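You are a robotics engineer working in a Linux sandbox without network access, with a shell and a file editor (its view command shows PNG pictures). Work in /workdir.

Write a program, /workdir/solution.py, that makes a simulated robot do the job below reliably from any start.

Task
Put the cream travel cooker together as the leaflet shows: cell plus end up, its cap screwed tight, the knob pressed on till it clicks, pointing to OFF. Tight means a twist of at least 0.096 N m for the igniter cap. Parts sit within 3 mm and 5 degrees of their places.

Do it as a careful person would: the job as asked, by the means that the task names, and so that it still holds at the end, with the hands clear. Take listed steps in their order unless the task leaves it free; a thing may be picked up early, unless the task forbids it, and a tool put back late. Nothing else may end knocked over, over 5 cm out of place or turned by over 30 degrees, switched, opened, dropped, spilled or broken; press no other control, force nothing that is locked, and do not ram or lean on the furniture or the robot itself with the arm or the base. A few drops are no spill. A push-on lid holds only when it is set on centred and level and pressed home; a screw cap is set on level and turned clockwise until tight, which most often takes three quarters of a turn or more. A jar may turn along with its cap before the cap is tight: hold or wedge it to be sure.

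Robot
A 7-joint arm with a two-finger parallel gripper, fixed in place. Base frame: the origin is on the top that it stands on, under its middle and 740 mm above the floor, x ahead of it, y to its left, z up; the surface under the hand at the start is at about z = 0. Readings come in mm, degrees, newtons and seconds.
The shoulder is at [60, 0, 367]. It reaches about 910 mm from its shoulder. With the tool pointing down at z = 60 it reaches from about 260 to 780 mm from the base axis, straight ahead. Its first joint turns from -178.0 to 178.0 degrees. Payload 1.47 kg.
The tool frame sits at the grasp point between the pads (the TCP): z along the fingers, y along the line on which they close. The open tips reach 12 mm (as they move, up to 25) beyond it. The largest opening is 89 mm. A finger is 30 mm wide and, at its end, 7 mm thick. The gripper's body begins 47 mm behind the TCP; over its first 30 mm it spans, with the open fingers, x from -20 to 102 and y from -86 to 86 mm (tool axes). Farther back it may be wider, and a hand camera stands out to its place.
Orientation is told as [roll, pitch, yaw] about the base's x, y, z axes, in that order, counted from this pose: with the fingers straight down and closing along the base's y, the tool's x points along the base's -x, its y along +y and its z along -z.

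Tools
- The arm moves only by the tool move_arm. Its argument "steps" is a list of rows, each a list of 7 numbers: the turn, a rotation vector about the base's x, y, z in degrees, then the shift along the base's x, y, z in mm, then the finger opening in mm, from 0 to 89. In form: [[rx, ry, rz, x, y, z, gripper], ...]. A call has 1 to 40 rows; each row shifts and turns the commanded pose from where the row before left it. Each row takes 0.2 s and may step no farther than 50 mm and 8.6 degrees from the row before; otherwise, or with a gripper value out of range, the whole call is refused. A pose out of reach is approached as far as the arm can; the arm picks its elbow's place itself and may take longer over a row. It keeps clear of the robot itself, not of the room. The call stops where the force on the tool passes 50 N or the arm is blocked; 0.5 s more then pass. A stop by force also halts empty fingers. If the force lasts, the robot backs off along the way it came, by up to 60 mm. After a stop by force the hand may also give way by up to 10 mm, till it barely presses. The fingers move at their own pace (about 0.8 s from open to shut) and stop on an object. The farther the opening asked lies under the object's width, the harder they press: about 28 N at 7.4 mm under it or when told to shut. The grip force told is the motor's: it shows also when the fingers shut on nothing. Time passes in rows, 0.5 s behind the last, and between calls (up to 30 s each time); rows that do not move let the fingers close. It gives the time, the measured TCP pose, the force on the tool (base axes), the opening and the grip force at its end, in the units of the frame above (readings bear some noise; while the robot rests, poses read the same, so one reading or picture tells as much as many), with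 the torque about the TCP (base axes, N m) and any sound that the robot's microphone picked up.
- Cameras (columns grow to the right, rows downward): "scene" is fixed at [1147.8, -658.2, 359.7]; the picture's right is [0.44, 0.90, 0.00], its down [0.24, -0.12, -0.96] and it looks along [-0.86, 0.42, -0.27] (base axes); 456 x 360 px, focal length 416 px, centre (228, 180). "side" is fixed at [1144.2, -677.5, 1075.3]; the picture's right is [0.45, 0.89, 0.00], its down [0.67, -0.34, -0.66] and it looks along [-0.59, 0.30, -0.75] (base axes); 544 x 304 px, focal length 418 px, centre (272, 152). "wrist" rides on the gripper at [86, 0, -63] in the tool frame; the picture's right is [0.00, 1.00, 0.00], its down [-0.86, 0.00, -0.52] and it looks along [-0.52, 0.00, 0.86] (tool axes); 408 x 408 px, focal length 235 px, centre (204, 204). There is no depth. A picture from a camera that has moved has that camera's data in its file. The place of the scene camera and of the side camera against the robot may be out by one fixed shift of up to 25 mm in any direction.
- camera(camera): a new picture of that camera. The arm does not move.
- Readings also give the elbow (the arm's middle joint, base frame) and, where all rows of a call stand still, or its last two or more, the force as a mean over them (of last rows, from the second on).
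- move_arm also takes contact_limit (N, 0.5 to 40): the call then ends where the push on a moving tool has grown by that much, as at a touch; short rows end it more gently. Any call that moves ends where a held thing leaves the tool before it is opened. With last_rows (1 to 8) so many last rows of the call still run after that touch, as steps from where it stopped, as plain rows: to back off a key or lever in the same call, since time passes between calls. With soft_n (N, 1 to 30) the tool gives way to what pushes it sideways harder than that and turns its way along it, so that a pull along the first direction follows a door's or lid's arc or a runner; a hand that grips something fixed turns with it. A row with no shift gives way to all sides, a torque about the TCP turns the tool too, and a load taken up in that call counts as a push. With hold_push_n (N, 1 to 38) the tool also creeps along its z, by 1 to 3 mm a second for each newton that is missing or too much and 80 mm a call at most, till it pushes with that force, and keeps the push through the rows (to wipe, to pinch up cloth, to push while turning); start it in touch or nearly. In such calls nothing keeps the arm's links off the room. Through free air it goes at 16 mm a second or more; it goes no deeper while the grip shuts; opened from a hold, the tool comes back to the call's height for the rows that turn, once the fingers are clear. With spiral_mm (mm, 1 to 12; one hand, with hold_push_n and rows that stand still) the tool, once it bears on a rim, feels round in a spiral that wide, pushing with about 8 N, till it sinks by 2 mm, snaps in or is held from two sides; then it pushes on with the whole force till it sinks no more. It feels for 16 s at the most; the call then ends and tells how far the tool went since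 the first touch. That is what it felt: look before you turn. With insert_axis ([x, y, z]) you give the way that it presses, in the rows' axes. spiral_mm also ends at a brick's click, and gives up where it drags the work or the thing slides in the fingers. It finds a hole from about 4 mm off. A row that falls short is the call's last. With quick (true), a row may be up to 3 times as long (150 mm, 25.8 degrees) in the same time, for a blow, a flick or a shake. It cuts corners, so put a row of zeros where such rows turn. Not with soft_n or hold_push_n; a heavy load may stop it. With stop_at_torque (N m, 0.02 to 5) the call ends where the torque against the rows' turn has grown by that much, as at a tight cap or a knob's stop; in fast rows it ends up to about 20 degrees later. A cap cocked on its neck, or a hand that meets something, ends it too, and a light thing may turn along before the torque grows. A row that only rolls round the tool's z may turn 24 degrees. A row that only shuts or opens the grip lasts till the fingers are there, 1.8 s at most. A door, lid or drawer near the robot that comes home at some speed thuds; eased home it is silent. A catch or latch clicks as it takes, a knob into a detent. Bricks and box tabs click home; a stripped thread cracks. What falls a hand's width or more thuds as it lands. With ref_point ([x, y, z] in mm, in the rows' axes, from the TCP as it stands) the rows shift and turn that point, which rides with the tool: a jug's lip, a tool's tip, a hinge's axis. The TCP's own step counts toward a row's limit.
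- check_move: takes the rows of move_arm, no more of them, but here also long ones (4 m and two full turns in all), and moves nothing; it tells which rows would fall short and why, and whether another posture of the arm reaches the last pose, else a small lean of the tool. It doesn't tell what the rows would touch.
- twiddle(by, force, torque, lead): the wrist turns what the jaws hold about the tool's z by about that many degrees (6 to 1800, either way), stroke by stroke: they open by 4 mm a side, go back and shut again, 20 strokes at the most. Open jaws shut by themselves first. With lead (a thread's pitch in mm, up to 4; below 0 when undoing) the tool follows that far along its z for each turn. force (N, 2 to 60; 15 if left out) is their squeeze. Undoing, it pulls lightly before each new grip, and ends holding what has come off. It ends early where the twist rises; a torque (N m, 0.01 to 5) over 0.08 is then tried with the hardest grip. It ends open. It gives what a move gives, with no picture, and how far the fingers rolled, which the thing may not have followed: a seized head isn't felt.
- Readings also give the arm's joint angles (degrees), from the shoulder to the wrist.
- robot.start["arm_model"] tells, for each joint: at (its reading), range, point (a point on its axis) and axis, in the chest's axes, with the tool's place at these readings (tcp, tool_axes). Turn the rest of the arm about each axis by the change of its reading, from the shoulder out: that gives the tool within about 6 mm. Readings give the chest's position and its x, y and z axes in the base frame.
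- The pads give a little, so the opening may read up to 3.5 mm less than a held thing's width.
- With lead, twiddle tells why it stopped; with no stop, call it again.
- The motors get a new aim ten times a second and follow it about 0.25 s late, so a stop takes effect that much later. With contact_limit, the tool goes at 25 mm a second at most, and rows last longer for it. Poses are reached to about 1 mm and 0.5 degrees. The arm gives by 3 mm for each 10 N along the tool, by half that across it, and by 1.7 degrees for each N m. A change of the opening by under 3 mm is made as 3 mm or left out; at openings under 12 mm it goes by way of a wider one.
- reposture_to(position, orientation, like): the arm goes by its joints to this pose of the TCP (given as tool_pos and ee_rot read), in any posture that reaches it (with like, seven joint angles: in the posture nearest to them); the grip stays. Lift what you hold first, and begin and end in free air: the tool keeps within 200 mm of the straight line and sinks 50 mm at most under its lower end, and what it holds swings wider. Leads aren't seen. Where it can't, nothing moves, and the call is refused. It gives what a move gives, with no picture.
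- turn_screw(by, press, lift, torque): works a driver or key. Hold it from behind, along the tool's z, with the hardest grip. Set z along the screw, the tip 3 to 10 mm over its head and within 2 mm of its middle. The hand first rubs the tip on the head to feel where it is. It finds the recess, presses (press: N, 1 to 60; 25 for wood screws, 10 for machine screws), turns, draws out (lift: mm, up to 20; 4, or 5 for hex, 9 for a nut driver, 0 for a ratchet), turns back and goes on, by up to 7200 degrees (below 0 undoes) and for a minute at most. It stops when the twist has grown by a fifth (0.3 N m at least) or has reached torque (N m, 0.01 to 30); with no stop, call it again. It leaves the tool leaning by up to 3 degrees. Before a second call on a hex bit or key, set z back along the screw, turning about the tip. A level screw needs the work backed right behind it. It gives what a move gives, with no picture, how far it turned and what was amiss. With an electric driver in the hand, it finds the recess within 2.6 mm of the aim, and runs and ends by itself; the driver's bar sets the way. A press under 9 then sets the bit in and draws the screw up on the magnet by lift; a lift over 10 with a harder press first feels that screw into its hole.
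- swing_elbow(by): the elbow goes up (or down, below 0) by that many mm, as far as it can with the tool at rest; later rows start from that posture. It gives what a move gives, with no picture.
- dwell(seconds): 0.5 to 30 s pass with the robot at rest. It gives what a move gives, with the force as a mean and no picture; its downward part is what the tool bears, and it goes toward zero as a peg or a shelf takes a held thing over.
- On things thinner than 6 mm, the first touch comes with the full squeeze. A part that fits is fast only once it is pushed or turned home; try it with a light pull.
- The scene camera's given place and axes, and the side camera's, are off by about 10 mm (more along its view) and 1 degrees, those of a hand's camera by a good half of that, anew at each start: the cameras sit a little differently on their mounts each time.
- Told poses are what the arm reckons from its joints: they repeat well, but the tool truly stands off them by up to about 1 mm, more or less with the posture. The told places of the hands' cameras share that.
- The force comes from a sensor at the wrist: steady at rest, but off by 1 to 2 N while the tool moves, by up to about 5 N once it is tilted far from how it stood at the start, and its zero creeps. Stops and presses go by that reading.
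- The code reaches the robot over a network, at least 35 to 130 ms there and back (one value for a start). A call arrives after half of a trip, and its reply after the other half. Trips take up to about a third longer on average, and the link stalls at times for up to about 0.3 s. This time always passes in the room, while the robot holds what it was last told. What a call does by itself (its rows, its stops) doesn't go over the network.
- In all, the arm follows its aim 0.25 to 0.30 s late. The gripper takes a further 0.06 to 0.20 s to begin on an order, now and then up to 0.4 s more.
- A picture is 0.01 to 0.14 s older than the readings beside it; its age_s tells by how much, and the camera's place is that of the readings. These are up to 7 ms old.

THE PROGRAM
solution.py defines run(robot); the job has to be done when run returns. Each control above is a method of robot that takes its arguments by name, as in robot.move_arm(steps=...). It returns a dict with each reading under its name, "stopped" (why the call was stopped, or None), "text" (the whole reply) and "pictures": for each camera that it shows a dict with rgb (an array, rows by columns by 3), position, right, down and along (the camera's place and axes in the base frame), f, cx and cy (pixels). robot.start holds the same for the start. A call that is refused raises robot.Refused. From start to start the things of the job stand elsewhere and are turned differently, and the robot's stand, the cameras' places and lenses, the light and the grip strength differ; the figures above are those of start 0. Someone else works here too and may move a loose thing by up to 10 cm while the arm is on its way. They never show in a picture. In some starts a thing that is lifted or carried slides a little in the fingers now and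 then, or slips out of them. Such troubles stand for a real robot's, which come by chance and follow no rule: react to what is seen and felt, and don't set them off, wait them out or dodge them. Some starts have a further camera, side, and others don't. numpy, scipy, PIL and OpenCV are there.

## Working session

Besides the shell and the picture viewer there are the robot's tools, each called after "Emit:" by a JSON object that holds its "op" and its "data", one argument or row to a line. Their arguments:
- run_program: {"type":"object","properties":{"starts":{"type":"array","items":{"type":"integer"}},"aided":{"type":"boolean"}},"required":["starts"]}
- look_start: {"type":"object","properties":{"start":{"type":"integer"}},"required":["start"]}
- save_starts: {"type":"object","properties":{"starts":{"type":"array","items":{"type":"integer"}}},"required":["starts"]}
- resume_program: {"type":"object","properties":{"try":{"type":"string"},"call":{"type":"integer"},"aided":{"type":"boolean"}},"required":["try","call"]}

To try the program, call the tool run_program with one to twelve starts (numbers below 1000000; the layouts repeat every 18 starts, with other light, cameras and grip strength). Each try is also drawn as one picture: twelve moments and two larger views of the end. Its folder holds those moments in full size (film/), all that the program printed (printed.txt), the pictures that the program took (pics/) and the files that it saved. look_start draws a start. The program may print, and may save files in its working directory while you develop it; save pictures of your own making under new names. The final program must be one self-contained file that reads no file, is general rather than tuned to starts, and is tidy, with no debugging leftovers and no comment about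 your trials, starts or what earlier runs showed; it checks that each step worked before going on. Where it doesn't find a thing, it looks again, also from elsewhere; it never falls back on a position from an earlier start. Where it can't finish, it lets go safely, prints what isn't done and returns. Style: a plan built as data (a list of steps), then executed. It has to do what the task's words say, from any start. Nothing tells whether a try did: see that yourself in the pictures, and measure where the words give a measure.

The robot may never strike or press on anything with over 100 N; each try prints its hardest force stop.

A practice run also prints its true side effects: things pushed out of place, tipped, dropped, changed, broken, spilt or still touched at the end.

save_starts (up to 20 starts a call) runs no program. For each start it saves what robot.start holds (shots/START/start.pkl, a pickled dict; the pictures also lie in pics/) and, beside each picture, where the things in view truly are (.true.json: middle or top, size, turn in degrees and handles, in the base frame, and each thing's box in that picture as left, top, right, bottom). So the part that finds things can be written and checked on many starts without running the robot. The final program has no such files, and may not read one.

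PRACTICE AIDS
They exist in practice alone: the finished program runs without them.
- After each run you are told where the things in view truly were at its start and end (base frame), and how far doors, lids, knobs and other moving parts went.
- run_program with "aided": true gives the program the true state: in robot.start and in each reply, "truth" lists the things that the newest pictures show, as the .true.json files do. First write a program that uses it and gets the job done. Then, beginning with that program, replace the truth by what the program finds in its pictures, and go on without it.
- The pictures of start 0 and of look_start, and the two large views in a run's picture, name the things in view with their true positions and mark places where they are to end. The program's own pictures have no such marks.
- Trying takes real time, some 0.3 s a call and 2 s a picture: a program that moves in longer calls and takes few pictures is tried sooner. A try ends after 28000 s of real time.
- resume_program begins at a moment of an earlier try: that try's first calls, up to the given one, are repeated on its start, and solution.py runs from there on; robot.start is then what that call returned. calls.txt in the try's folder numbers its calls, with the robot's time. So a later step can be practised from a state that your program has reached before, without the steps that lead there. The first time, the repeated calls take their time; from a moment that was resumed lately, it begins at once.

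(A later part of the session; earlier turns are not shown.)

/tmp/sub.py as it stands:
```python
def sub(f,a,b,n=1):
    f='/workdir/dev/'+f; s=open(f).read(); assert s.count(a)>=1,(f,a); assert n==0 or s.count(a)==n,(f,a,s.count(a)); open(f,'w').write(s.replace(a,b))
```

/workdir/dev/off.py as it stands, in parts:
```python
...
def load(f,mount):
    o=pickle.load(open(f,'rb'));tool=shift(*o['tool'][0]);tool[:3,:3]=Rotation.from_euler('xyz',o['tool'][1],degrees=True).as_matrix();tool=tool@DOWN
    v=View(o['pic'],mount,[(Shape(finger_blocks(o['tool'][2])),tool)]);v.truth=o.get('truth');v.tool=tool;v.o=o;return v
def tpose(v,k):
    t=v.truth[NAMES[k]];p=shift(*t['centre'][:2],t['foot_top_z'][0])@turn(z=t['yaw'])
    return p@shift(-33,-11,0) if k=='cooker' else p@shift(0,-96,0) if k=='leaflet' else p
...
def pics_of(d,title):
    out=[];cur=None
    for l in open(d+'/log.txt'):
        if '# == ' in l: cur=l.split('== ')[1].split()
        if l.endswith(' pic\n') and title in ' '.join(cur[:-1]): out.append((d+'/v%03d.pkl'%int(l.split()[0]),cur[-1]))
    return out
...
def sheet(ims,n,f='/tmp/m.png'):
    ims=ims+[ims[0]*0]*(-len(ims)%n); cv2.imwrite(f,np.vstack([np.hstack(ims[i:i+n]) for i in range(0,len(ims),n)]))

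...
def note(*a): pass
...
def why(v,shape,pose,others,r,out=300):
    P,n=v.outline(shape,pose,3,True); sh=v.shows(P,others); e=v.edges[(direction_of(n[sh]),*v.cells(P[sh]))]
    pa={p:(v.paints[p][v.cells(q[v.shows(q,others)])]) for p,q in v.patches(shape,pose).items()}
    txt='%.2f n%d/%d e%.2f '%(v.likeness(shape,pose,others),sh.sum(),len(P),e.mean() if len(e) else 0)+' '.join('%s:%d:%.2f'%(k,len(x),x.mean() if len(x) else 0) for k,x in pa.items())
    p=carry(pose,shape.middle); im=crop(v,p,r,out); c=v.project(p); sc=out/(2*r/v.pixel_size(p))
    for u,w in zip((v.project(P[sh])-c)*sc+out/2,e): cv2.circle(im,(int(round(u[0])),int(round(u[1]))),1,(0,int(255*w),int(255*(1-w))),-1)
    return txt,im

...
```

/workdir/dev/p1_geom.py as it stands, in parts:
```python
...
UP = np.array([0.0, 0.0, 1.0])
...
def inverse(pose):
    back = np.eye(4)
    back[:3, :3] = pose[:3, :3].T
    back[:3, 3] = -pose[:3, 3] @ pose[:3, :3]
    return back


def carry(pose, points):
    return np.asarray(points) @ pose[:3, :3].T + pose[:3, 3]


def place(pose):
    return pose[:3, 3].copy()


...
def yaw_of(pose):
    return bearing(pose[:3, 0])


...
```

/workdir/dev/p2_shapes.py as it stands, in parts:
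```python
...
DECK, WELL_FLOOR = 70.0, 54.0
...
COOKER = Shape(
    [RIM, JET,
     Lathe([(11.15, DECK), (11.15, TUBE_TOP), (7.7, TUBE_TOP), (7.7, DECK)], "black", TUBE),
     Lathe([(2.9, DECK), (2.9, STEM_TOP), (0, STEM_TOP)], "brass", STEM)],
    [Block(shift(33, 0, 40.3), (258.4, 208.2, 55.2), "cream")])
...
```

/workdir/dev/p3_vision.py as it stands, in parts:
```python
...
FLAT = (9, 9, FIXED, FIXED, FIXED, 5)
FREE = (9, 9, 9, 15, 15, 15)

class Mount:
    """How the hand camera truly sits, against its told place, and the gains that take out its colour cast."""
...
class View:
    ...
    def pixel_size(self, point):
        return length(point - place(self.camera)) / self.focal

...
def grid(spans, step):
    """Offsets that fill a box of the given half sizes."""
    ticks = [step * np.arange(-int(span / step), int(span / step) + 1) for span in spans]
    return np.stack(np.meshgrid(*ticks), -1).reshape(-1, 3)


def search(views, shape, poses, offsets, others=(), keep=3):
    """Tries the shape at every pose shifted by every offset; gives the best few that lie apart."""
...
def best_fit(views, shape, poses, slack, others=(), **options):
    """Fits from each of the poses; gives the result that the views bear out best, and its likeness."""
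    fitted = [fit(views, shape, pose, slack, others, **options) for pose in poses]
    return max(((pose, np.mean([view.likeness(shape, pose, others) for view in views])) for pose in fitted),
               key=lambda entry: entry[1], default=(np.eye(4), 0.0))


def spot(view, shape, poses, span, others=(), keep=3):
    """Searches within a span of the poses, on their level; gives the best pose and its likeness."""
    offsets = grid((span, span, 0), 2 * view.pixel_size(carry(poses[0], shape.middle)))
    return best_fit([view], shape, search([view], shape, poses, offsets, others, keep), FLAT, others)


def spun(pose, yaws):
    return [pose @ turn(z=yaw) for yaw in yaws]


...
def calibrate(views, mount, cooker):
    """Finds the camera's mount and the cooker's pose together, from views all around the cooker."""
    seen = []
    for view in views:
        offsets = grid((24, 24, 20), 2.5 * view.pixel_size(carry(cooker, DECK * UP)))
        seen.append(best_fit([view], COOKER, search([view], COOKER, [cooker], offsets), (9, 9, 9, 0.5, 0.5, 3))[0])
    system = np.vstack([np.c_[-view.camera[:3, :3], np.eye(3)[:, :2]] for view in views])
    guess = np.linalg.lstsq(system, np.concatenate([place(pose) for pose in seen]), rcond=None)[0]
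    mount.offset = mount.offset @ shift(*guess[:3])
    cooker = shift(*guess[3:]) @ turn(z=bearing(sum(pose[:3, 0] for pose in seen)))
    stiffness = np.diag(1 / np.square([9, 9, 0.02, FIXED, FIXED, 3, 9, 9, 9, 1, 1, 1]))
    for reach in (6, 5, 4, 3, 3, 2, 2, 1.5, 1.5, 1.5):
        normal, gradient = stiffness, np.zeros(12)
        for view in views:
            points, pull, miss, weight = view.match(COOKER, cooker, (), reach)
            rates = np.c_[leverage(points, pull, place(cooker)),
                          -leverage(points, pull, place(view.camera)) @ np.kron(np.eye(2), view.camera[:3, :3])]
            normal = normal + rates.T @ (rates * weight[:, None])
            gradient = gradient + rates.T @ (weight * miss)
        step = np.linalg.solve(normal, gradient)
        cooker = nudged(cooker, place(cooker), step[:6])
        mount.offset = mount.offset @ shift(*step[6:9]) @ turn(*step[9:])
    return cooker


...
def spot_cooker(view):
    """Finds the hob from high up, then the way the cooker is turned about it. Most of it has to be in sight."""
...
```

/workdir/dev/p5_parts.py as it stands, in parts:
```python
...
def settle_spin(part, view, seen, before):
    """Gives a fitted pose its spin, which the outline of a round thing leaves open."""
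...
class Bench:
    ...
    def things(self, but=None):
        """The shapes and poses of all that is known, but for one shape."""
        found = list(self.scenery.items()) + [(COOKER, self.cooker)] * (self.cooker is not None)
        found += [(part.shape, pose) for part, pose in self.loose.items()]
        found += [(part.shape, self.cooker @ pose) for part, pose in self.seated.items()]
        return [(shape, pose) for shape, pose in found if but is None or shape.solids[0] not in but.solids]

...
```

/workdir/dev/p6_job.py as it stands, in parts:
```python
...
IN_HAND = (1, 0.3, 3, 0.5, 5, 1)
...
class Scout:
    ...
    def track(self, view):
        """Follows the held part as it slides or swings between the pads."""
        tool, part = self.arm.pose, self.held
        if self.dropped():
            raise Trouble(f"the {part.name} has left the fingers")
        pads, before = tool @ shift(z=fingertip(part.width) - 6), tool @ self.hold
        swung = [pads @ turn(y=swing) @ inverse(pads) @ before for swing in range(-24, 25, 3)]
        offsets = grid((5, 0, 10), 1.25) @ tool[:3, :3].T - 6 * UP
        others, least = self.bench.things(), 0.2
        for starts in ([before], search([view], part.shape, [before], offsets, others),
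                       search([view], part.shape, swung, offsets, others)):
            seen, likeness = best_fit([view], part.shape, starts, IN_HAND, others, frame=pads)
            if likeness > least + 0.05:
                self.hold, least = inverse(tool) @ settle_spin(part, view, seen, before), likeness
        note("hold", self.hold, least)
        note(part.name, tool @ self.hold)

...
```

```bash
cd /workdir && cat > /tmp/t7.py <<'EOF'
import pickle,numpy as np
R=pickle.load(open('/tmp/t6.pkl','rb'))
for name in 'bowl burner crown trivet cell cap knob'.split():
    rs=[r for r in R if r[2]==name]; print('==',name,len(rs),'likeness0 pct',np.percentile([r[4][0][0] for r in rs],[0,5,50]).round(2),'tilt err0',np.percentile([abs(r[4][0][1]-r[3]) for r in rs],[50,95,100]).round(1))
    for r in rs:
        l=[x[0] for x in r[4]]
        if max(l[1:])>l[0]+.03 or abs(r[4][0][1]-r[3])>3 or abs(r[4][0][2])>2.5: print(r[0],r[1],'true',r[3],' | '.join('%.2f t%.0f dz%.1f'%x for x in r[4]))
EOF
python3 /tmp/t7.py
```

```text
== bowl 119 likeness0 pct [0.07 0.37 0.59] tilt err0 [0.5 1.  1.3]
015_start6 39 true 0 0.54 t1 dz0.4 | 0.61 t0 dz-0.4 | 0.61 t0 dz-0.4
015_start6 41 true 1 0.71 t0 dz-0.7 | 0.75 t0 dz-0.9 | 0.75 t0 dz-0.9
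015_start9 41 true 0 0.64 t0 dz-0.5 | 0.68 t0 dz-0.8 | 0.68 t0 dz-0.8
016_start36 45 true 0 0.48 t1 dz-0.4 | 0.60 t0 dz-0.5 | 0.60 t0 dz-0.5
016_start37 38 true 0 0.58 t1 dz0.1 | 0.61 t1 dz-1.3 | 0.61 t1 dz-1.3
016_start38 41 true 0 0.15 t1 dz5.8 | 0.64 t1 dz0.0 | 0.64 t1 dz0.0
016_start40 38 true 0 0.47 t0 dz-0.2 | 0.61 t0 dz-1.8 | 0.61 t0 dz-1.8
016_start40 41 true 0 0.07 t1 dz10.5 | 0.54 t1 dz0.5 | 0.54 t1 dz0.5
016_start43 41 true 1 0.18 t0 dz5.6 | 0.59 t1 dz-0.7 | 0.59 t1 dz-0.7
016_start46 38 true 0 0.52 t0 dz0.1 | 0.58 t0 dz1.1 | 0.58 t0 dz1.1
016_start51 41 true 0 0.51 t0 dz0.3 | 0.60 t0 dz-1.1 | 0.60 t0 dz-1.1
016_start51 43 true 0 0.63 t1 dz-0.4 | 0.70 t0 dz-1.8 | 0.70 t0 dz-1.8
016_start53 41 true 0 0.53 t1 dz0.2 | 0.56 t0 dz-0.5 | 0.56 t0 dz-0.5
021_start24 54 true 0 0.58 t1 dz-1.1 | 0.59 t1 dz-2.0 | 0.63 t2 dz-1.4
021_start24 58 true 2 0.16 t1 dz7.0 | 0.57 t2 dz-0.6 | 0.58 t4 dz0.4
021_start37 65 true 1 0.63 t1 dz1.0 | 0.66 t0 dz0.1 | 0.66 t0 dz0.1
021_start38 62 true 0 0.45 t0 dz-0.0 | 0.48 t0 dz0.7 | 0.56 t2 dz-1.8
021_start38 66 true 1 0.38 t0 dz-1.4 | 0.54 t0 dz-0.8 | 0.54 t0 dz-0.8
021_start40 57 true 0 0.47 t0 dz0.1 | 0.58 t0 dz-1.9 | 0.58 t0 dz-1.9
021_start40 86 true 4 0.43 t3 dz-1.0 | 0.41 t3 dz-3.8 | 0.51 t5 dz-1.1
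021_start41 61 true 1 0.51 t0 dz-0.8 | 0.55 t0 dz-0.7 | 0.55 t0 dz-0.7
021_start46 66 true 0 0.57 t0 dz1.7 | 0.60 t0 dz1.0 | 0.60 t0 dz1.0
021_start51 60 true 0 0.41 t0 dz-0.5 | 0.55 t0 dz0.1 | 0.55 t0 dz0.1
021_start52 61 true 0 0.57 t0 dz-0.4 | 0.61 t0 dz0.1 | 0.61 t0 dz0.1
022_start24 55 true 0 0.59 t1 dz-1.3 | 0.59 t1 dz-2.4 | 0.64 t2 dz-1.0
022_start24 61 true 2 0.17 t2 dz5.4 | 0.60 t3 dz-0.4 | 0.60 t3 dz-0.4
022_start36 60 true 0 0.46 t1 dz-0.3 | 0.58 t0 dz-0.6 | 0.58 t0 dz-0.6
022_start37 65 true 0 0.61 t0 dz-0.5 | 0.65 t1 dz-0.1 | 0.65 t1 dz-0.1
022_start37 69 true 1 0.33 t1 dz2.9 | 0.56 t0 dz-1.1 | 0.56 t1 dz-0.3
022_start52 60 true 0 0.54 t0 dz1.3 | 0.61 t1 dz1.2 | 0.61 t1 dz1.2
022_start52 64 true 1 0.51 t1 dz2.8 | 0.59 t1 dz0.4 | 0.59 t1 dz0.4
024_start54 58 true 0 0.48 t1 dz-0.9 | 0.57 t0 dz-0.0 | 0.57 t0 dz-0.0
024_start62 60 true 1 0.44 t1 dz1.9 | 0.59 t0 dz-0.1 | 0.59 t0 dz-0.1
024_start64 58 true 0 0.39 t1 dz0.6 | 0.48 t0 dz-1.3 | 0.48 t0 dz-1.3
024_start64 60 true 0 0.55 t0 dz0.8 | 0.65 t0 dz-0.5 | 0.65 t0 dz-0.5
== burner 122 likeness0 pct [0.14 0.45 0.58] tilt err0 [0.2 0.8 3.4]
016_start38 66 true 0 0.56 t0 dz0.4 | 0.60 t1 dz-1.7 | 0.60 t1 dz-1.7
016_start40 72 true 4 0.38 t1 dz0.3 | 0.55 t2 dz-2.2 | 0.61 t4 dz-0.6
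021_start43 86 true 0 0.50 t0 dz-0.1 | 0.54 t1 dz-2.5 | 0.54 t1 dz-2.5
022_start53 116 true 1 0.14 t1 dz13.7 | 0.62 t1 dz-0.4 | 0.62 t1 dz-0.4
024_start64 80 true 0 0.50 t0 dz-1.1 | 0.53 t0 dz-1.3 | 0.53 t1 dz-1.6
== crown 125 likeness0 pct [0.14 0.61 0.77] tilt err0 [ 0.2  0.9 13.2]
015_start12 85 true 1 0.58 t2 dz-1.8 | 0.68 t0 dz-1.1 | 0.68 t0 dz-1.1
015_start6 85 true 0 0.47 t1 dz-0.9 | 0.66 t1 dz-2.3 | 0.66 t1 dz-2.3
016_start37 105 true 1 0.14 t1 dz4.0 | 0.76 t0 dz-0.4 | 0.76 t0 dz-0.4
021_start46 185 true 16 0.39 t3 dz0.7 | 0.44 t3 dz2.7 | 0.63 t17 dz-0.5
021_start46 188 true 4 0.73 t1 dz-1.9 | 0.70 t1 dz-0.6 | 0.71 t2 dz-1.7
021_start53 150 true 0 0.59 t1 dz1.1 | 0.69 t0 dz-0.9 | 0.69 t0 dz-0.9
022_start24 150 true 1 0.18 t1 dz1.2 | 0.71 t0 dz-0.7 | 0.73 t1 dz-1.1
022_start53 152 true 0 0.53 t1 dz2.2 | 0.50 t0 dz0.2 | 0.58 t2 dz-2.9
== trivet 121 likeness0 pct [0.3  0.56 0.7 ] tilt err0 [0.5 0.9 1.4]
015_start11 104 true 0 0.65 t0 dz-0.0 | 0.71 t1 dz-0.6 | 0.71 t1 dz-0.6
015_start11 108 true 2 0.30 t1 dz10.7 | 0.67 t0 dz-1.1 | 0.67 t0 dz-1.1
015_start13 128 true 0 0.65 t0 dz0.0 | 0.69 t0 dz-0.4 | 0.69 t0 dz-0.4
015_start9 127 true 1 0.63 t0 dz0.9 | 0.66 t0 dz1.0 | 0.71 t1 dz-0.1
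016_start24 113 true 0 0.37 t1 dz6.8 | 0.68 t1 dz0.1 | 0.68 t1 dz0.1
016_start36 130 true 0 0.62 t0 dz0.6 | 0.65 t1 dz-0.1 | 0.65 t1 dz-0.1
016_start38 127 true 0 0.67 t1 dz0.0 | 0.71 t1 dz-0.1 | 0.71 t1 dz-0.1
016_start40 119 true 1 0.39 t1 dz4.3 | 0.69 t1 dz-0.2 | 0.69 t1 dz-0.2
016_start43 116 true 0 0.64 t0 dz0.1 | 0.69 t0 dz-0.2 | 0.69 t0 dz-0.2
016_start51 106 true 0 0.68 t0 dz0.2 | 0.72 t0 dz0.3 | 0.72 t0 dz0.3
021_start36 148 true 1 0.69 t0 dz0.1 | 0.72 t0 dz-0.1 | 0.72 t0 dz-0.1
021_start40 200 true 0 0.73 t0 dz1.0 | 0.73 t0 dz1.0 | 0.76 t1 dz0.8
021_start41 201 true 3 0.63 t3 dz-0.5 | 0.69 t3 dz-0.9 | 0.69 t3 dz-0.9
021_start43 138 true 1 0.37 t1 dz7.2 | 0.74 t1 dz-0.8 | 0.74 t1 dz-0.8
021_start53 174 true 0 0.66 t1 dz0.3 | 0.70 t1 dz-0.3 | 0.70 t1 dz-0.3
021_start53 178 true 0 0.65 t1 dz0.3 | 0.71 t1 dz-0.1 | 0.71 t1 dz-0.1
022_start36 138 true 0 0.63 t0 dz0.1 | 0.66 t0 dz-0.0 | 0.66 t0 dz-0.0
022_start36 144 true 1 0.68 t0 dz-0.0 | 0.72 t0 dz-0.2 | 0.72 t0 dz-0.2
022_start43 132 true 0 0.66 t0 dz-0.4 | 0.69 t0 dz-0.2 | 0.69 t0 dz-0.2
022_start53 176 true 0 0.67 t0 dz0.3 | 0.73 t0 dz-0.3 | 0.73 t0 dz-0.3
022_start53 180 true 0 0.63 t1 dz0.5 | 0.73 t1 dz0.1 | 0.73 t1 dz0.1
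== cell 114 likeness0 pct [0.35 0.41 0.56] tilt err0 [0.5 1.  2.8]
015_start12 132 true 0 0.44 t1 dz-0.9 | 0.43 t0 dz-3.4 | 0.47 t2 dz-6.5
015_start9 147 true 0 0.35 t1 dz-0.1 | 0.38 t1 dz-1.5 | 0.41 t2 dz-4.1
016_start52 147 true 1 0.54 t1 dz-1.1 | 0.53 t1 dz-1.1 | 0.58 t2 dz-4.8
021_start36 170 true 1 0.36 t0 dz-0.6 | 0.39 t3 dz-5.2 | 0.42 t3 dz-5.1
021_start50 228 true 1 0.60 t1 dz-0.2 | 0.64 t0 dz-1.7 | 0.64 t0 dz-1.7
021_start51 169 true 1 0.37 t4 dz0.6 | 0.66 t1 dz-2.2 | 0.66 t1 dz-0.4
022_start24 198 true 1 0.49 t1 dz-0.2 | 0.52 t0 dz-2.6 | 0.52 t0 dz-2.6
022_start36 166 true 1 0.39 t0 dz-1.0 | 0.46 t3 dz-5.7 | 0.46 t3 dz-5.7
== cap 107 likeness0 pct [0.13 0.5  0.7 ] tilt err0 [0.3 1.3 7.1]
015_start11 155 true 0 0.13 t2 dz-4.9 | 0.73 t0 dz-0.5 | 0.73 t0 dz-0.5
016_start24 156 true 0 0.47 t1 dz0.7 | 0.51 t0 dz-4.3 | 0.56 t1 dz-3.0
016_start36 178 true 0 0.73 t0 dz0.2 | 0.76 t0 dz-0.0 | 0.76 t0 dz-0.0
016_start37 175 true 0 0.36 t7 dz-4.1 | 0.76 t1 dz-0.9 | 0.76 t1 dz-1.3
== knob 113 likeness0 pct [0.5  0.52 0.66] tilt err0 [0.3 0.9 6.2]
015_start3 192 true 0 0.58 t2 dz-1.0 | 0.61 t0 dz-1.3 | 0.64 t2 dz-2.5
016_start24 186 true 0 0.58 t0 dz-1.1 | 0.59 t0 dz-1.3 | 0.61 t0 dz-1.5
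016_start36 208 true 0 0.68 t0 dz-1.1 | 0.68 t0 dz-1.2 | 0.71 t1 dz-1.7
016_start40 205 true 0 0.62 t1 dz-1.3 | 0.68 t0 dz-0.9 | 0.68 t0 dz-0.9
016_start51 195 true 1 0.59 t1 dz-0.7 | 0.67 t0 dz-0.4 | 0.67 t0 dz-0.4
021_start37 560 true 0 0.60 t5 dz-0.4 | 0.71 t0 dz-1.0 | 0.72 t0 dz-1.4
021_start51 310 true 0 0.66 t1 dz-0.5 | 0.70 t0 dz-0.4 | 0.70 t0 dz-0.5
024_start54 240 true 0 0.59 t6 dz1.7 | 0.58 t1 dz-5.9 | 0.77 t23 dz2.5
024_start54 242 true 0 0.60 t1 dz-5.5 | 0.71 t0 dz-0.6 | 0.67 t3 dz-3.2
024_start54 274 true 17 0.69 t17 dz-1.0 | 0.74 t15 dz-2.2 | 0.73 t5 dz0.5
```

```bash
cd /workdir && cat /tmp/t3.py; cat /tmp/sub.py; grep -n "clearing" dev/p*.py dev/off.py | cut -c1-200; n=$(grep -n "TROUBLE" runs/024_start62/log.txt | head -1 | cut -d: -f1); tail -n +$((n-6)) runs/024_start62/log.txt | grep -E "#|TOUCH|left the" | cut -c1-200 | head -60
```

```text
exec(open('/workdir/dev/off.py').read())
rng=np.random.default_rng(int(sys.argv[1]))
for d in [['021_start36','021_start53'],['021_start37','021_start24']][int(sys.argv[1])]:
    d='/workdir/runs/'+d
    for n in ('burner','crown','cell','cap','knob'):
      f=[f for f,a in pics_of(d,n if n in('burner','crown') else 'cell') if a=='pick'][0]; v=load(f,Mount())
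      for tilt in (90,90,180):
        j=fake(v,n); p=PARTS[n]; at=carry(j.bench.scenery[TRAY_RIM],[*rng.uniform(-90,90,2),4])
        for q in list(j.bench.loose):
            if length((place(j.bench.loose[q])-at)[:2])<60: del j.bench.loose[q]
        if length((place(j.bench.scenery[HOLDER])-at)[:2])<60: del j.bench.scenery[HOLDER]
        way=rng.uniform(0,360); j.bench.loose[p]=shift(*at)@p.shape.grounded(turn(z=way)@turn(y=tilt)); out=[]; t=time.time()
        for k in range(5):
            r=[]; note=lambda *a: r.append(a)
            c,g,goal=j.easiest(p,j.bench.loose[p],j.ways_to_right); r=[(0,0,c)]
            if g is None: out.append('NONE'); break
            g=j.bench.loose[p]@g
            e=goal@inverse(j.bench.loose[p])@g
            out.append('[c%.0f s%.0f/%.0f h%.0f/%.0f ->%.0f]'%(r[-1][2],slant_of(g),slant_of(e),j.arm.heel(g),j.arm.heel(e),tilt_of(goal)))
            if tilt_of(goal)<40: break
            j.bench.loose[p]=shift(*carry(goal,p.shape.middle)[:2],4)@p.shape.grounded(turn(z=bearing(goal[:3,2]))@turn(y=90))
        print(d[-2:],n,'r%.0f'%length((at-j.arm.shoulder)[:2]),'dir%.0f'%wrap(way-j.arm.azimuth(at)),tilt,*out,'%.0fs'%(time.time()-t),flush=True)
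def sub(f,a,b,n=1):
    f='/workdir/dev/'+f; s=open(f).read(); assert s.count(a)>=1,(f,a); assert n==0 or s.count(a)==n,(f,a,s.count(a)); open(f,'w').write(s.replace(a,b))
dev/p5_parts.py:100:        self.clearing = None                # the place that the bowl leaves free on its tray
dev/p6_job.py:130:        bench.clearing = bowl
dev/p6_job.py:273:        """The same from its side onto its foot, in the clearing or where it lies."""
dev/p6_job.py:274:        spots = ((0, self.bench.clearing), (6, place(pose) - place(part.shape.grounded(pose))))
dev/p6_job.py:278:        """These, and the ways to lay it in the clearing first so that it is easy to stand up from there."""
dev/p6_job.py:281:                 for frame in spun(shift(*self.bench.clearing), range(0, 360, 30))]
dev/off.py:55:    t=v.truth['second draining tray']; j.bench.scenery[TRAY_RIM]=shift(*t['centre'][:2])@turn(z=t['yaw']); j.bench.clearing=carry(j.bench.scenery[TRAY_RIM],[-40,48,4])
   # hold [7.4 -1.0 47.8] yaw 30.8 zax [-14.7 -0.0] 0.54
   # burner [232.7 93.7 38.7] yaw -0.0 zax [0.1 0.1]    ERR [-0.3 0.7 -0.3] yaw -45.0 true tilt 0
   # == set the burner on the jet seat
83 t156 4x[0 0 0 30] g0  -> [237.4 95.2 116.9] [0.0 -14.9 -150.0] F[-0.4 0.1 -0.4] T[-0.03 -0.02 0.00] gap 35.9/2 q [11 170 -4 -12] el664 !! stopped in row 4: the held thing left the tool; the command
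   # TROUBLE stopped in row 4: the held thing left the tool; the commanded pose is now the measured one
   # == set the burner on the jet locate
   # seated [0.0 0.0 0.0] yaw 0.0 zax [-0.0 0.0] 0.00
   # burner [245.1 77.1 20.4] yaw -97.0 zax [-6.7 -70.7] 0.52 tilt 72.01 0.48 0.57 0.49   ERR [-0.6 0.4 -0.5] yaw -107.0 true tilt 72
   # == set the burner on the jet stand_up
   # grasp [241.3 46.7 44.6] yaw 83.0 zax [-2.8 -23.8] 43.75 45.86 23.99 6.00 90.00
   # burner [244.7 76.6 20.4] yaw -96.4 zax [-6.1 -70.9] 0.52   ERR [-0.8 -0.1 -0.5] yaw -106.4 true tilt 72
   # grasp [241.3 46.2 44.6] yaw 83.6 zax [-2.8 -23.8] 43.82 46.47 23.99 6.00 90.00
   # burner [244.6 76.3 20.4] yaw -97.3 zax [-6.4 -70.8] 0.51   ERR [-0.9 -0.4 -0.5] yaw -107.3 true tilt 72
   # burner [244.8 76.6 20.4] yaw -97.2 zax [-6.5 -70.8] 0.57   ERR [-0.8 -0.2 -0.5] yaw -107.2 true tilt 72
   # hold [37.4 0.1 9.8] yaw 0.4 zax [-84.0 -0.6] 
   # burner [244.6 76.5 20.4] yaw -97.0 zax [-6.8 -70.7]    ERR [-0.1 -0.2 -0.5] yaw -107.0 true tilt 72
   # hold [37.9 -0.4 11.0] yaw 0.5 zax [-86.8 -0.2] 0.57
   # burner [244.7 76.3 53.7] yaw -97.0 zax [-6.3 -68.2]    ERR [-0.8 -0.1 0.8] yaw -111.0 true tilt 68
   # hold [38.7 0.3 11.5] yaw 0.5 zax [-86.9 -0.3] 0.62
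   # burner [336.0 30.0 61.7] yaw -23.9 zax [29.8 -60.2]    ERR [0.4 0.1 -0.2] yaw -54.9 true tilt 89
119 t248 20x[0 -0 0 -26] g0 {'contact_limit': 3} -> [354.9 -4.1 44.5] [0.1 -3.2 -59.9] F[0.1 -0.1 0.5] T[0.02 -0.01 0.02] gap 54.0/28 q [-8 160 -84 18] el630 !! stopped in row 17: TOUCH
   # seated [0.0 0.0 0.0] yaw 0.0 zax [-0.0 0.0] 0.00
   # burner [331.3 35.5 20.1] yaw -59.8 zax [28.5 -55.1] 0.61 tilt 71.61 0.61 0.63 0.54   ERR [0.2 0.7 -0.6] yaw -106.8 true tilt 72
   # grasp [351.7 0.4 44.9] yaw -59.8 zax [-9.7 16.9] 10.44 -47.75 19.61 40.00 12.00
   # burner [330.9 36.1 20.1] yaw -59.7 zax [28.6 -55.0] 0.73   ERR [-0.1 1.2 -0.6] yaw -106.7 true tilt 72
   # grasp [351.4 1.0 44.9] yaw -59.8 zax [-9.8 16.8] 10.44 -47.78 19.61 40.00 12.00
   # burner [331.0 36.3 20.1] yaw -60.1 zax [28.4 -55.2] 0.77   ERR [-0.1 1.4 -0.6] yaw -107.1 true tilt 72
   # burner [330.9 36.1 20.1] yaw -59.4 zax [28.7 -54.9] 0.84   ERR [-0.0 1.3 -0.6] yaw -106.4 true tilt 72
   # hold [-30.4 0.4 36.5] yaw 0.0 zax [52.0 -0.6] 
   # burner [331.1 36.4 20.1] yaw -59.8 zax [29.1 -54.5]    ERR [-0.7 0.7 -0.6] yaw -106.8 true tilt 72
   # hold [-30.6 0.2 36.3] yaw 0.0 zax [52.7 -0.5] 0.68
   # burner [330.6 36.8 54.8] yaw -59.8 zax [29.1 -55.0]    ERR [-0.2 1.0 -0.2] yaw -106.8 true tilt 72
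   # hold [-30.4 0.8 36.9] yaw 0.0 zax [52.2 -0.9] 0.54
   # burner [350.8 12.3 36.9] yaw -139.9 zax [-8.5 -7.5]    ERR [0.4 1.3 -1.6] yaw -133.9 true tilt 11
154 t340 20x[-0 -0 -0 -26] g0 {'contact_limit': 3} -> [351.3 12.3 53.5] [-1.1 40.1 39.3] F[-0.7 0.4 -0.1] T[-0.07 -0.05 0.03] gap 54.0/28 q [-9 132 168 31] el593 !! stopped in row 18: TOUCH
   # seated [0.0 0.0 0.0] yaw 0.0 zax [-0.0 0.0] 0.00
   # burner [353.1 14.8 3.4] yaw -148.5 zax [-0.3 -0.2] 0.69 tilt 0.31 0.68 0.66 0.66   ERR [0.0 0.7 -0.6] yaw -143.5 true tilt 0
   # == set the burner on the jet pick
   # grasp [352.9 14.6 49.0] yaw 1.5 zax [0.3 0.2] 0.00 -1.28 0.31 0.00 0.00
   # burner [352.8 15.2 3.4] yaw -148.4 zax [-0.3 -0.2] 0.70   ERR [-0.3 1.2 -0.6] yaw -143.4 true tilt 0
   # grasp [352.6 15.1 49.0] yaw 1.5 zax [0.3 0.2] 0.00 -1.37 0.31 0.00 0.00
   # burner [352.8 15.1 3.4] yaw -148.3 zax [-0.3 -0.2] 0.66   ERR [-0.3 1.1 -0.6] yaw -143.3 true tilt 0
   # burner [352.6 15.2 3.4] yaw -147.9 zax [-0.3 -0.2] 0.58   ERR [-0.6 1.1 -0.6] yaw -142.9 true tilt 0
   # hold [-1.0 -0.9 46.4] yaw 149.6 zax [0.1 -0.2] 
   # burner [351.9 16.1 3.4] yaw -148.5 zax [-0.3 -0.2]    ERR [-1.2 1.0 -0.6] yaw -143.5 true tilt 0
   # hold [-1.1 -0.5 45.7] yaw 149.6 zax [0.8 -0.2] 0.68
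   # burner [351.7 15.8 38.9] yaw -148.5 zax [0.4 -0.1]    ERR [-1.1 0.8 -0.1] yaw -143.5 true tilt 0
   # == set the burner on the jet seat
   # hold [-1.0 -0.7 45.9] yaw 149.6 zax [0.7 -0.3] 0.62
   # burner [615.3 -14.1 115.2] yaw -150.0 zax [0.0 0.2]    ERR [-0.7 1.0 0.2] yaw -143.0 true tilt 0
   # cooker [615.2 -13.9 0.0] yaw -135.1 zax [-0.0 -0.0] 0.73   ERR [-0.4 1.0 0.0] yaw -0.1 true tilt 0
   # hold [-0.9 -0.5 45.5] yaw 149.6 zax [0.6 -0.3] 0.61
   # burner [615.5 -14.3 88.3] yaw -150.0 zax [-0.1 0.2]    ERR [-0.5 0.8 0.3] yaw -143.0 true tilt 0
   # cooker [615.3 -13.9 0.0] yaw -135.1 zax [-0.0 -0.0] 0.68   ERR [-0.3 1.0 0.0] yaw -0.1 true tilt 0
187 t429 25x[-0 0 0 -34] g0 {'contact_limit': 3} -> [615.9 -14.7 99.5] [-0.1 0.7 179.6] F[-0.9 0.0 -0.3] T[0.05 -0.10 0.03] gap 55.6/27 q [-1 108 -2 35] el576 !! stopped in row 22: TOUCH
   # proud [615.6 -14.2 54.0] yaw -150.0 zax [-0.1 0.2] -0.04
   # cooker [615.1 -13.9 0.0] yaw -135.1 zax [-0.0 -0.0] 0.63   ERR [-0.5 1.1 0.0] yaw -0.1 true tilt 0
   # == set the burner on the jet inspect
   # cooker [615.2 -13.8 0.0] yaw -135.1 zax [-0.0 -0.0] 0.72   ERR [-0.4 1.2 0.0] yaw -0.1 true tilt 0
   # seated [-0.2 0.1 0.1] yaw 0.0 zax [-0.2 0.3] 0.70
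```

```bash
cd /workdir && cat > /tmp/e8.py <<'EOF'
exec(open('/tmp/sub.py').read())
sub('p3_vision.py','''    seen = []
    for view in views:
        offsets = grid((24, 24, 20), 2.5 * view.pixel_size(carry(cooker, DECK * UP)))
        seen.append(best_fit([view], COOKER, search([view], COOKER, [cooker], offsets), (9, 9, 9, 0.5, 0.5, 3))[0])
''','''
    def seen_in(view, start):
        offsets = grid((24, 24, 20), 2.5 * view.pixel_size(carry(start, DECK * UP)))
        return best_fit([view], COOKER, search([view], COOKER, spun(start, (-3, 0, 3)), offsets), UPRIGHT)

    ways_round = [[seen_in(view, start) for view in views] for start in spun(cooker, range(0, 360, 90))]
    seen = [pose for pose, _ in max(ways_round, key=lambda found: sum(map(itemgetter(1), found)))]
''')
sub('p3_vision.py','''FREE = (9''','''UPRIGHT = (9, 9, 9, 0.5, 0.5, 3)
FREE = (9''')
sub('p6_job.py','''        others, least = self.bench.things(), 0.2
        for starts in ([before], search([view], part.shape, [before], offsets, others),
                       search([view], part.shape, swung, offsets, others)):
            seen, likeness = best_fit([view], part.shape, starts, IN_HAND, others, frame=pads)
            if likeness > least + 0.05:
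                self.hold, least = inverse(tool) @ settle_spin(part, view, seen, before), likeness
        note("hold", self.hold, least)
''','''        others, best = self.bench.things(), 0.15
        for starts, good_enough in (([before], 1), (search([view], part.shape, [before], offsets, others), 0.6),
                                    (search([view], part.shape, swung, offsets, others), 0.48)):
            seen, likeness = best_fit([view], part.shape, starts, IN_HAND, others, frame=pads)
            if best < min(good_enough, likeness - 0.1):
                self.hold, best = inverse(tool) @ settle_spin(part, view, seen, before), likeness
        note("hold", self.hold, best)
''')
EOF
python3 /tmp/e8.py; cat > /tmp/t8.py <<'EOF'
exec(open('/workdir/dev/off.py').read())
d='runs/024_start58'; fs=[f for f,a in pics_of(d,'find the cooker')]; print(fs[:12])
m=Mount(); v=load(fs[2],m); t=tpose(v,'cooker'); c,l=spot_cooker(v); print(l,yaw_of(c)); ims=[]
for p in (c, spot(v,COOKER,spun(c,range(171,190,3)),8)[0]):
    txt,im=why(v,COOKER,p,(),220,600); print(txt,yaw_of(p)); ims.append(im)
sheet(ims,2)
vs=[load(f,m) for f in fs[3:9]]; t0=time.time(); c=calibrate(vs,m,c); print(time.time()-t0,place(c)-place(t),yaw_of(c)-yaw_of(t),place(m.offset),[round(v.likeness(COOKER,c),2) for v in vs])
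EOF
export OMP_NUM_THREADS=1 OPENBLAS_NUM_THREADS=1; python3 /tmp/t8.py
```

```text
['runs/024_start58/v005.pkl', 'runs/024_start58/v006.pkl', 'runs/024_start58/v007.pkl', 'runs/024_start58/v009.pkl', 'runs/024_start58/v011.pkl', 'runs/024_start58/v015.pkl', 'runs/024_start58/v021.pkl', 'runs/024_start58/v025.pkl', 'runs/024_start58/v027.pkl', 'runs/024_start58/v034.pkl', 'runs/024_start58/v035.pkl', 'runs/024_start58/v036.pkl']
0.6443911790847778 -42.04307128289553
0.64 n238/331 e0.71 steel:84:1.00 brass:15:0.75 black:0:0.00 cream:41:0.99 -42.04307128289553
0.63 n280/345 e0.77 steel:89:1.00 brass:26:0.44 black:0:0.00 cream:43:1.00 140.82479312711345
24.737964630126953 [ 0.4  -1.82  0.  ] -0.2944077924660462 [2.27 1.49 2.15] [0.64, 0.67, 0.65, 0.71, 0.62, 0.68]
```

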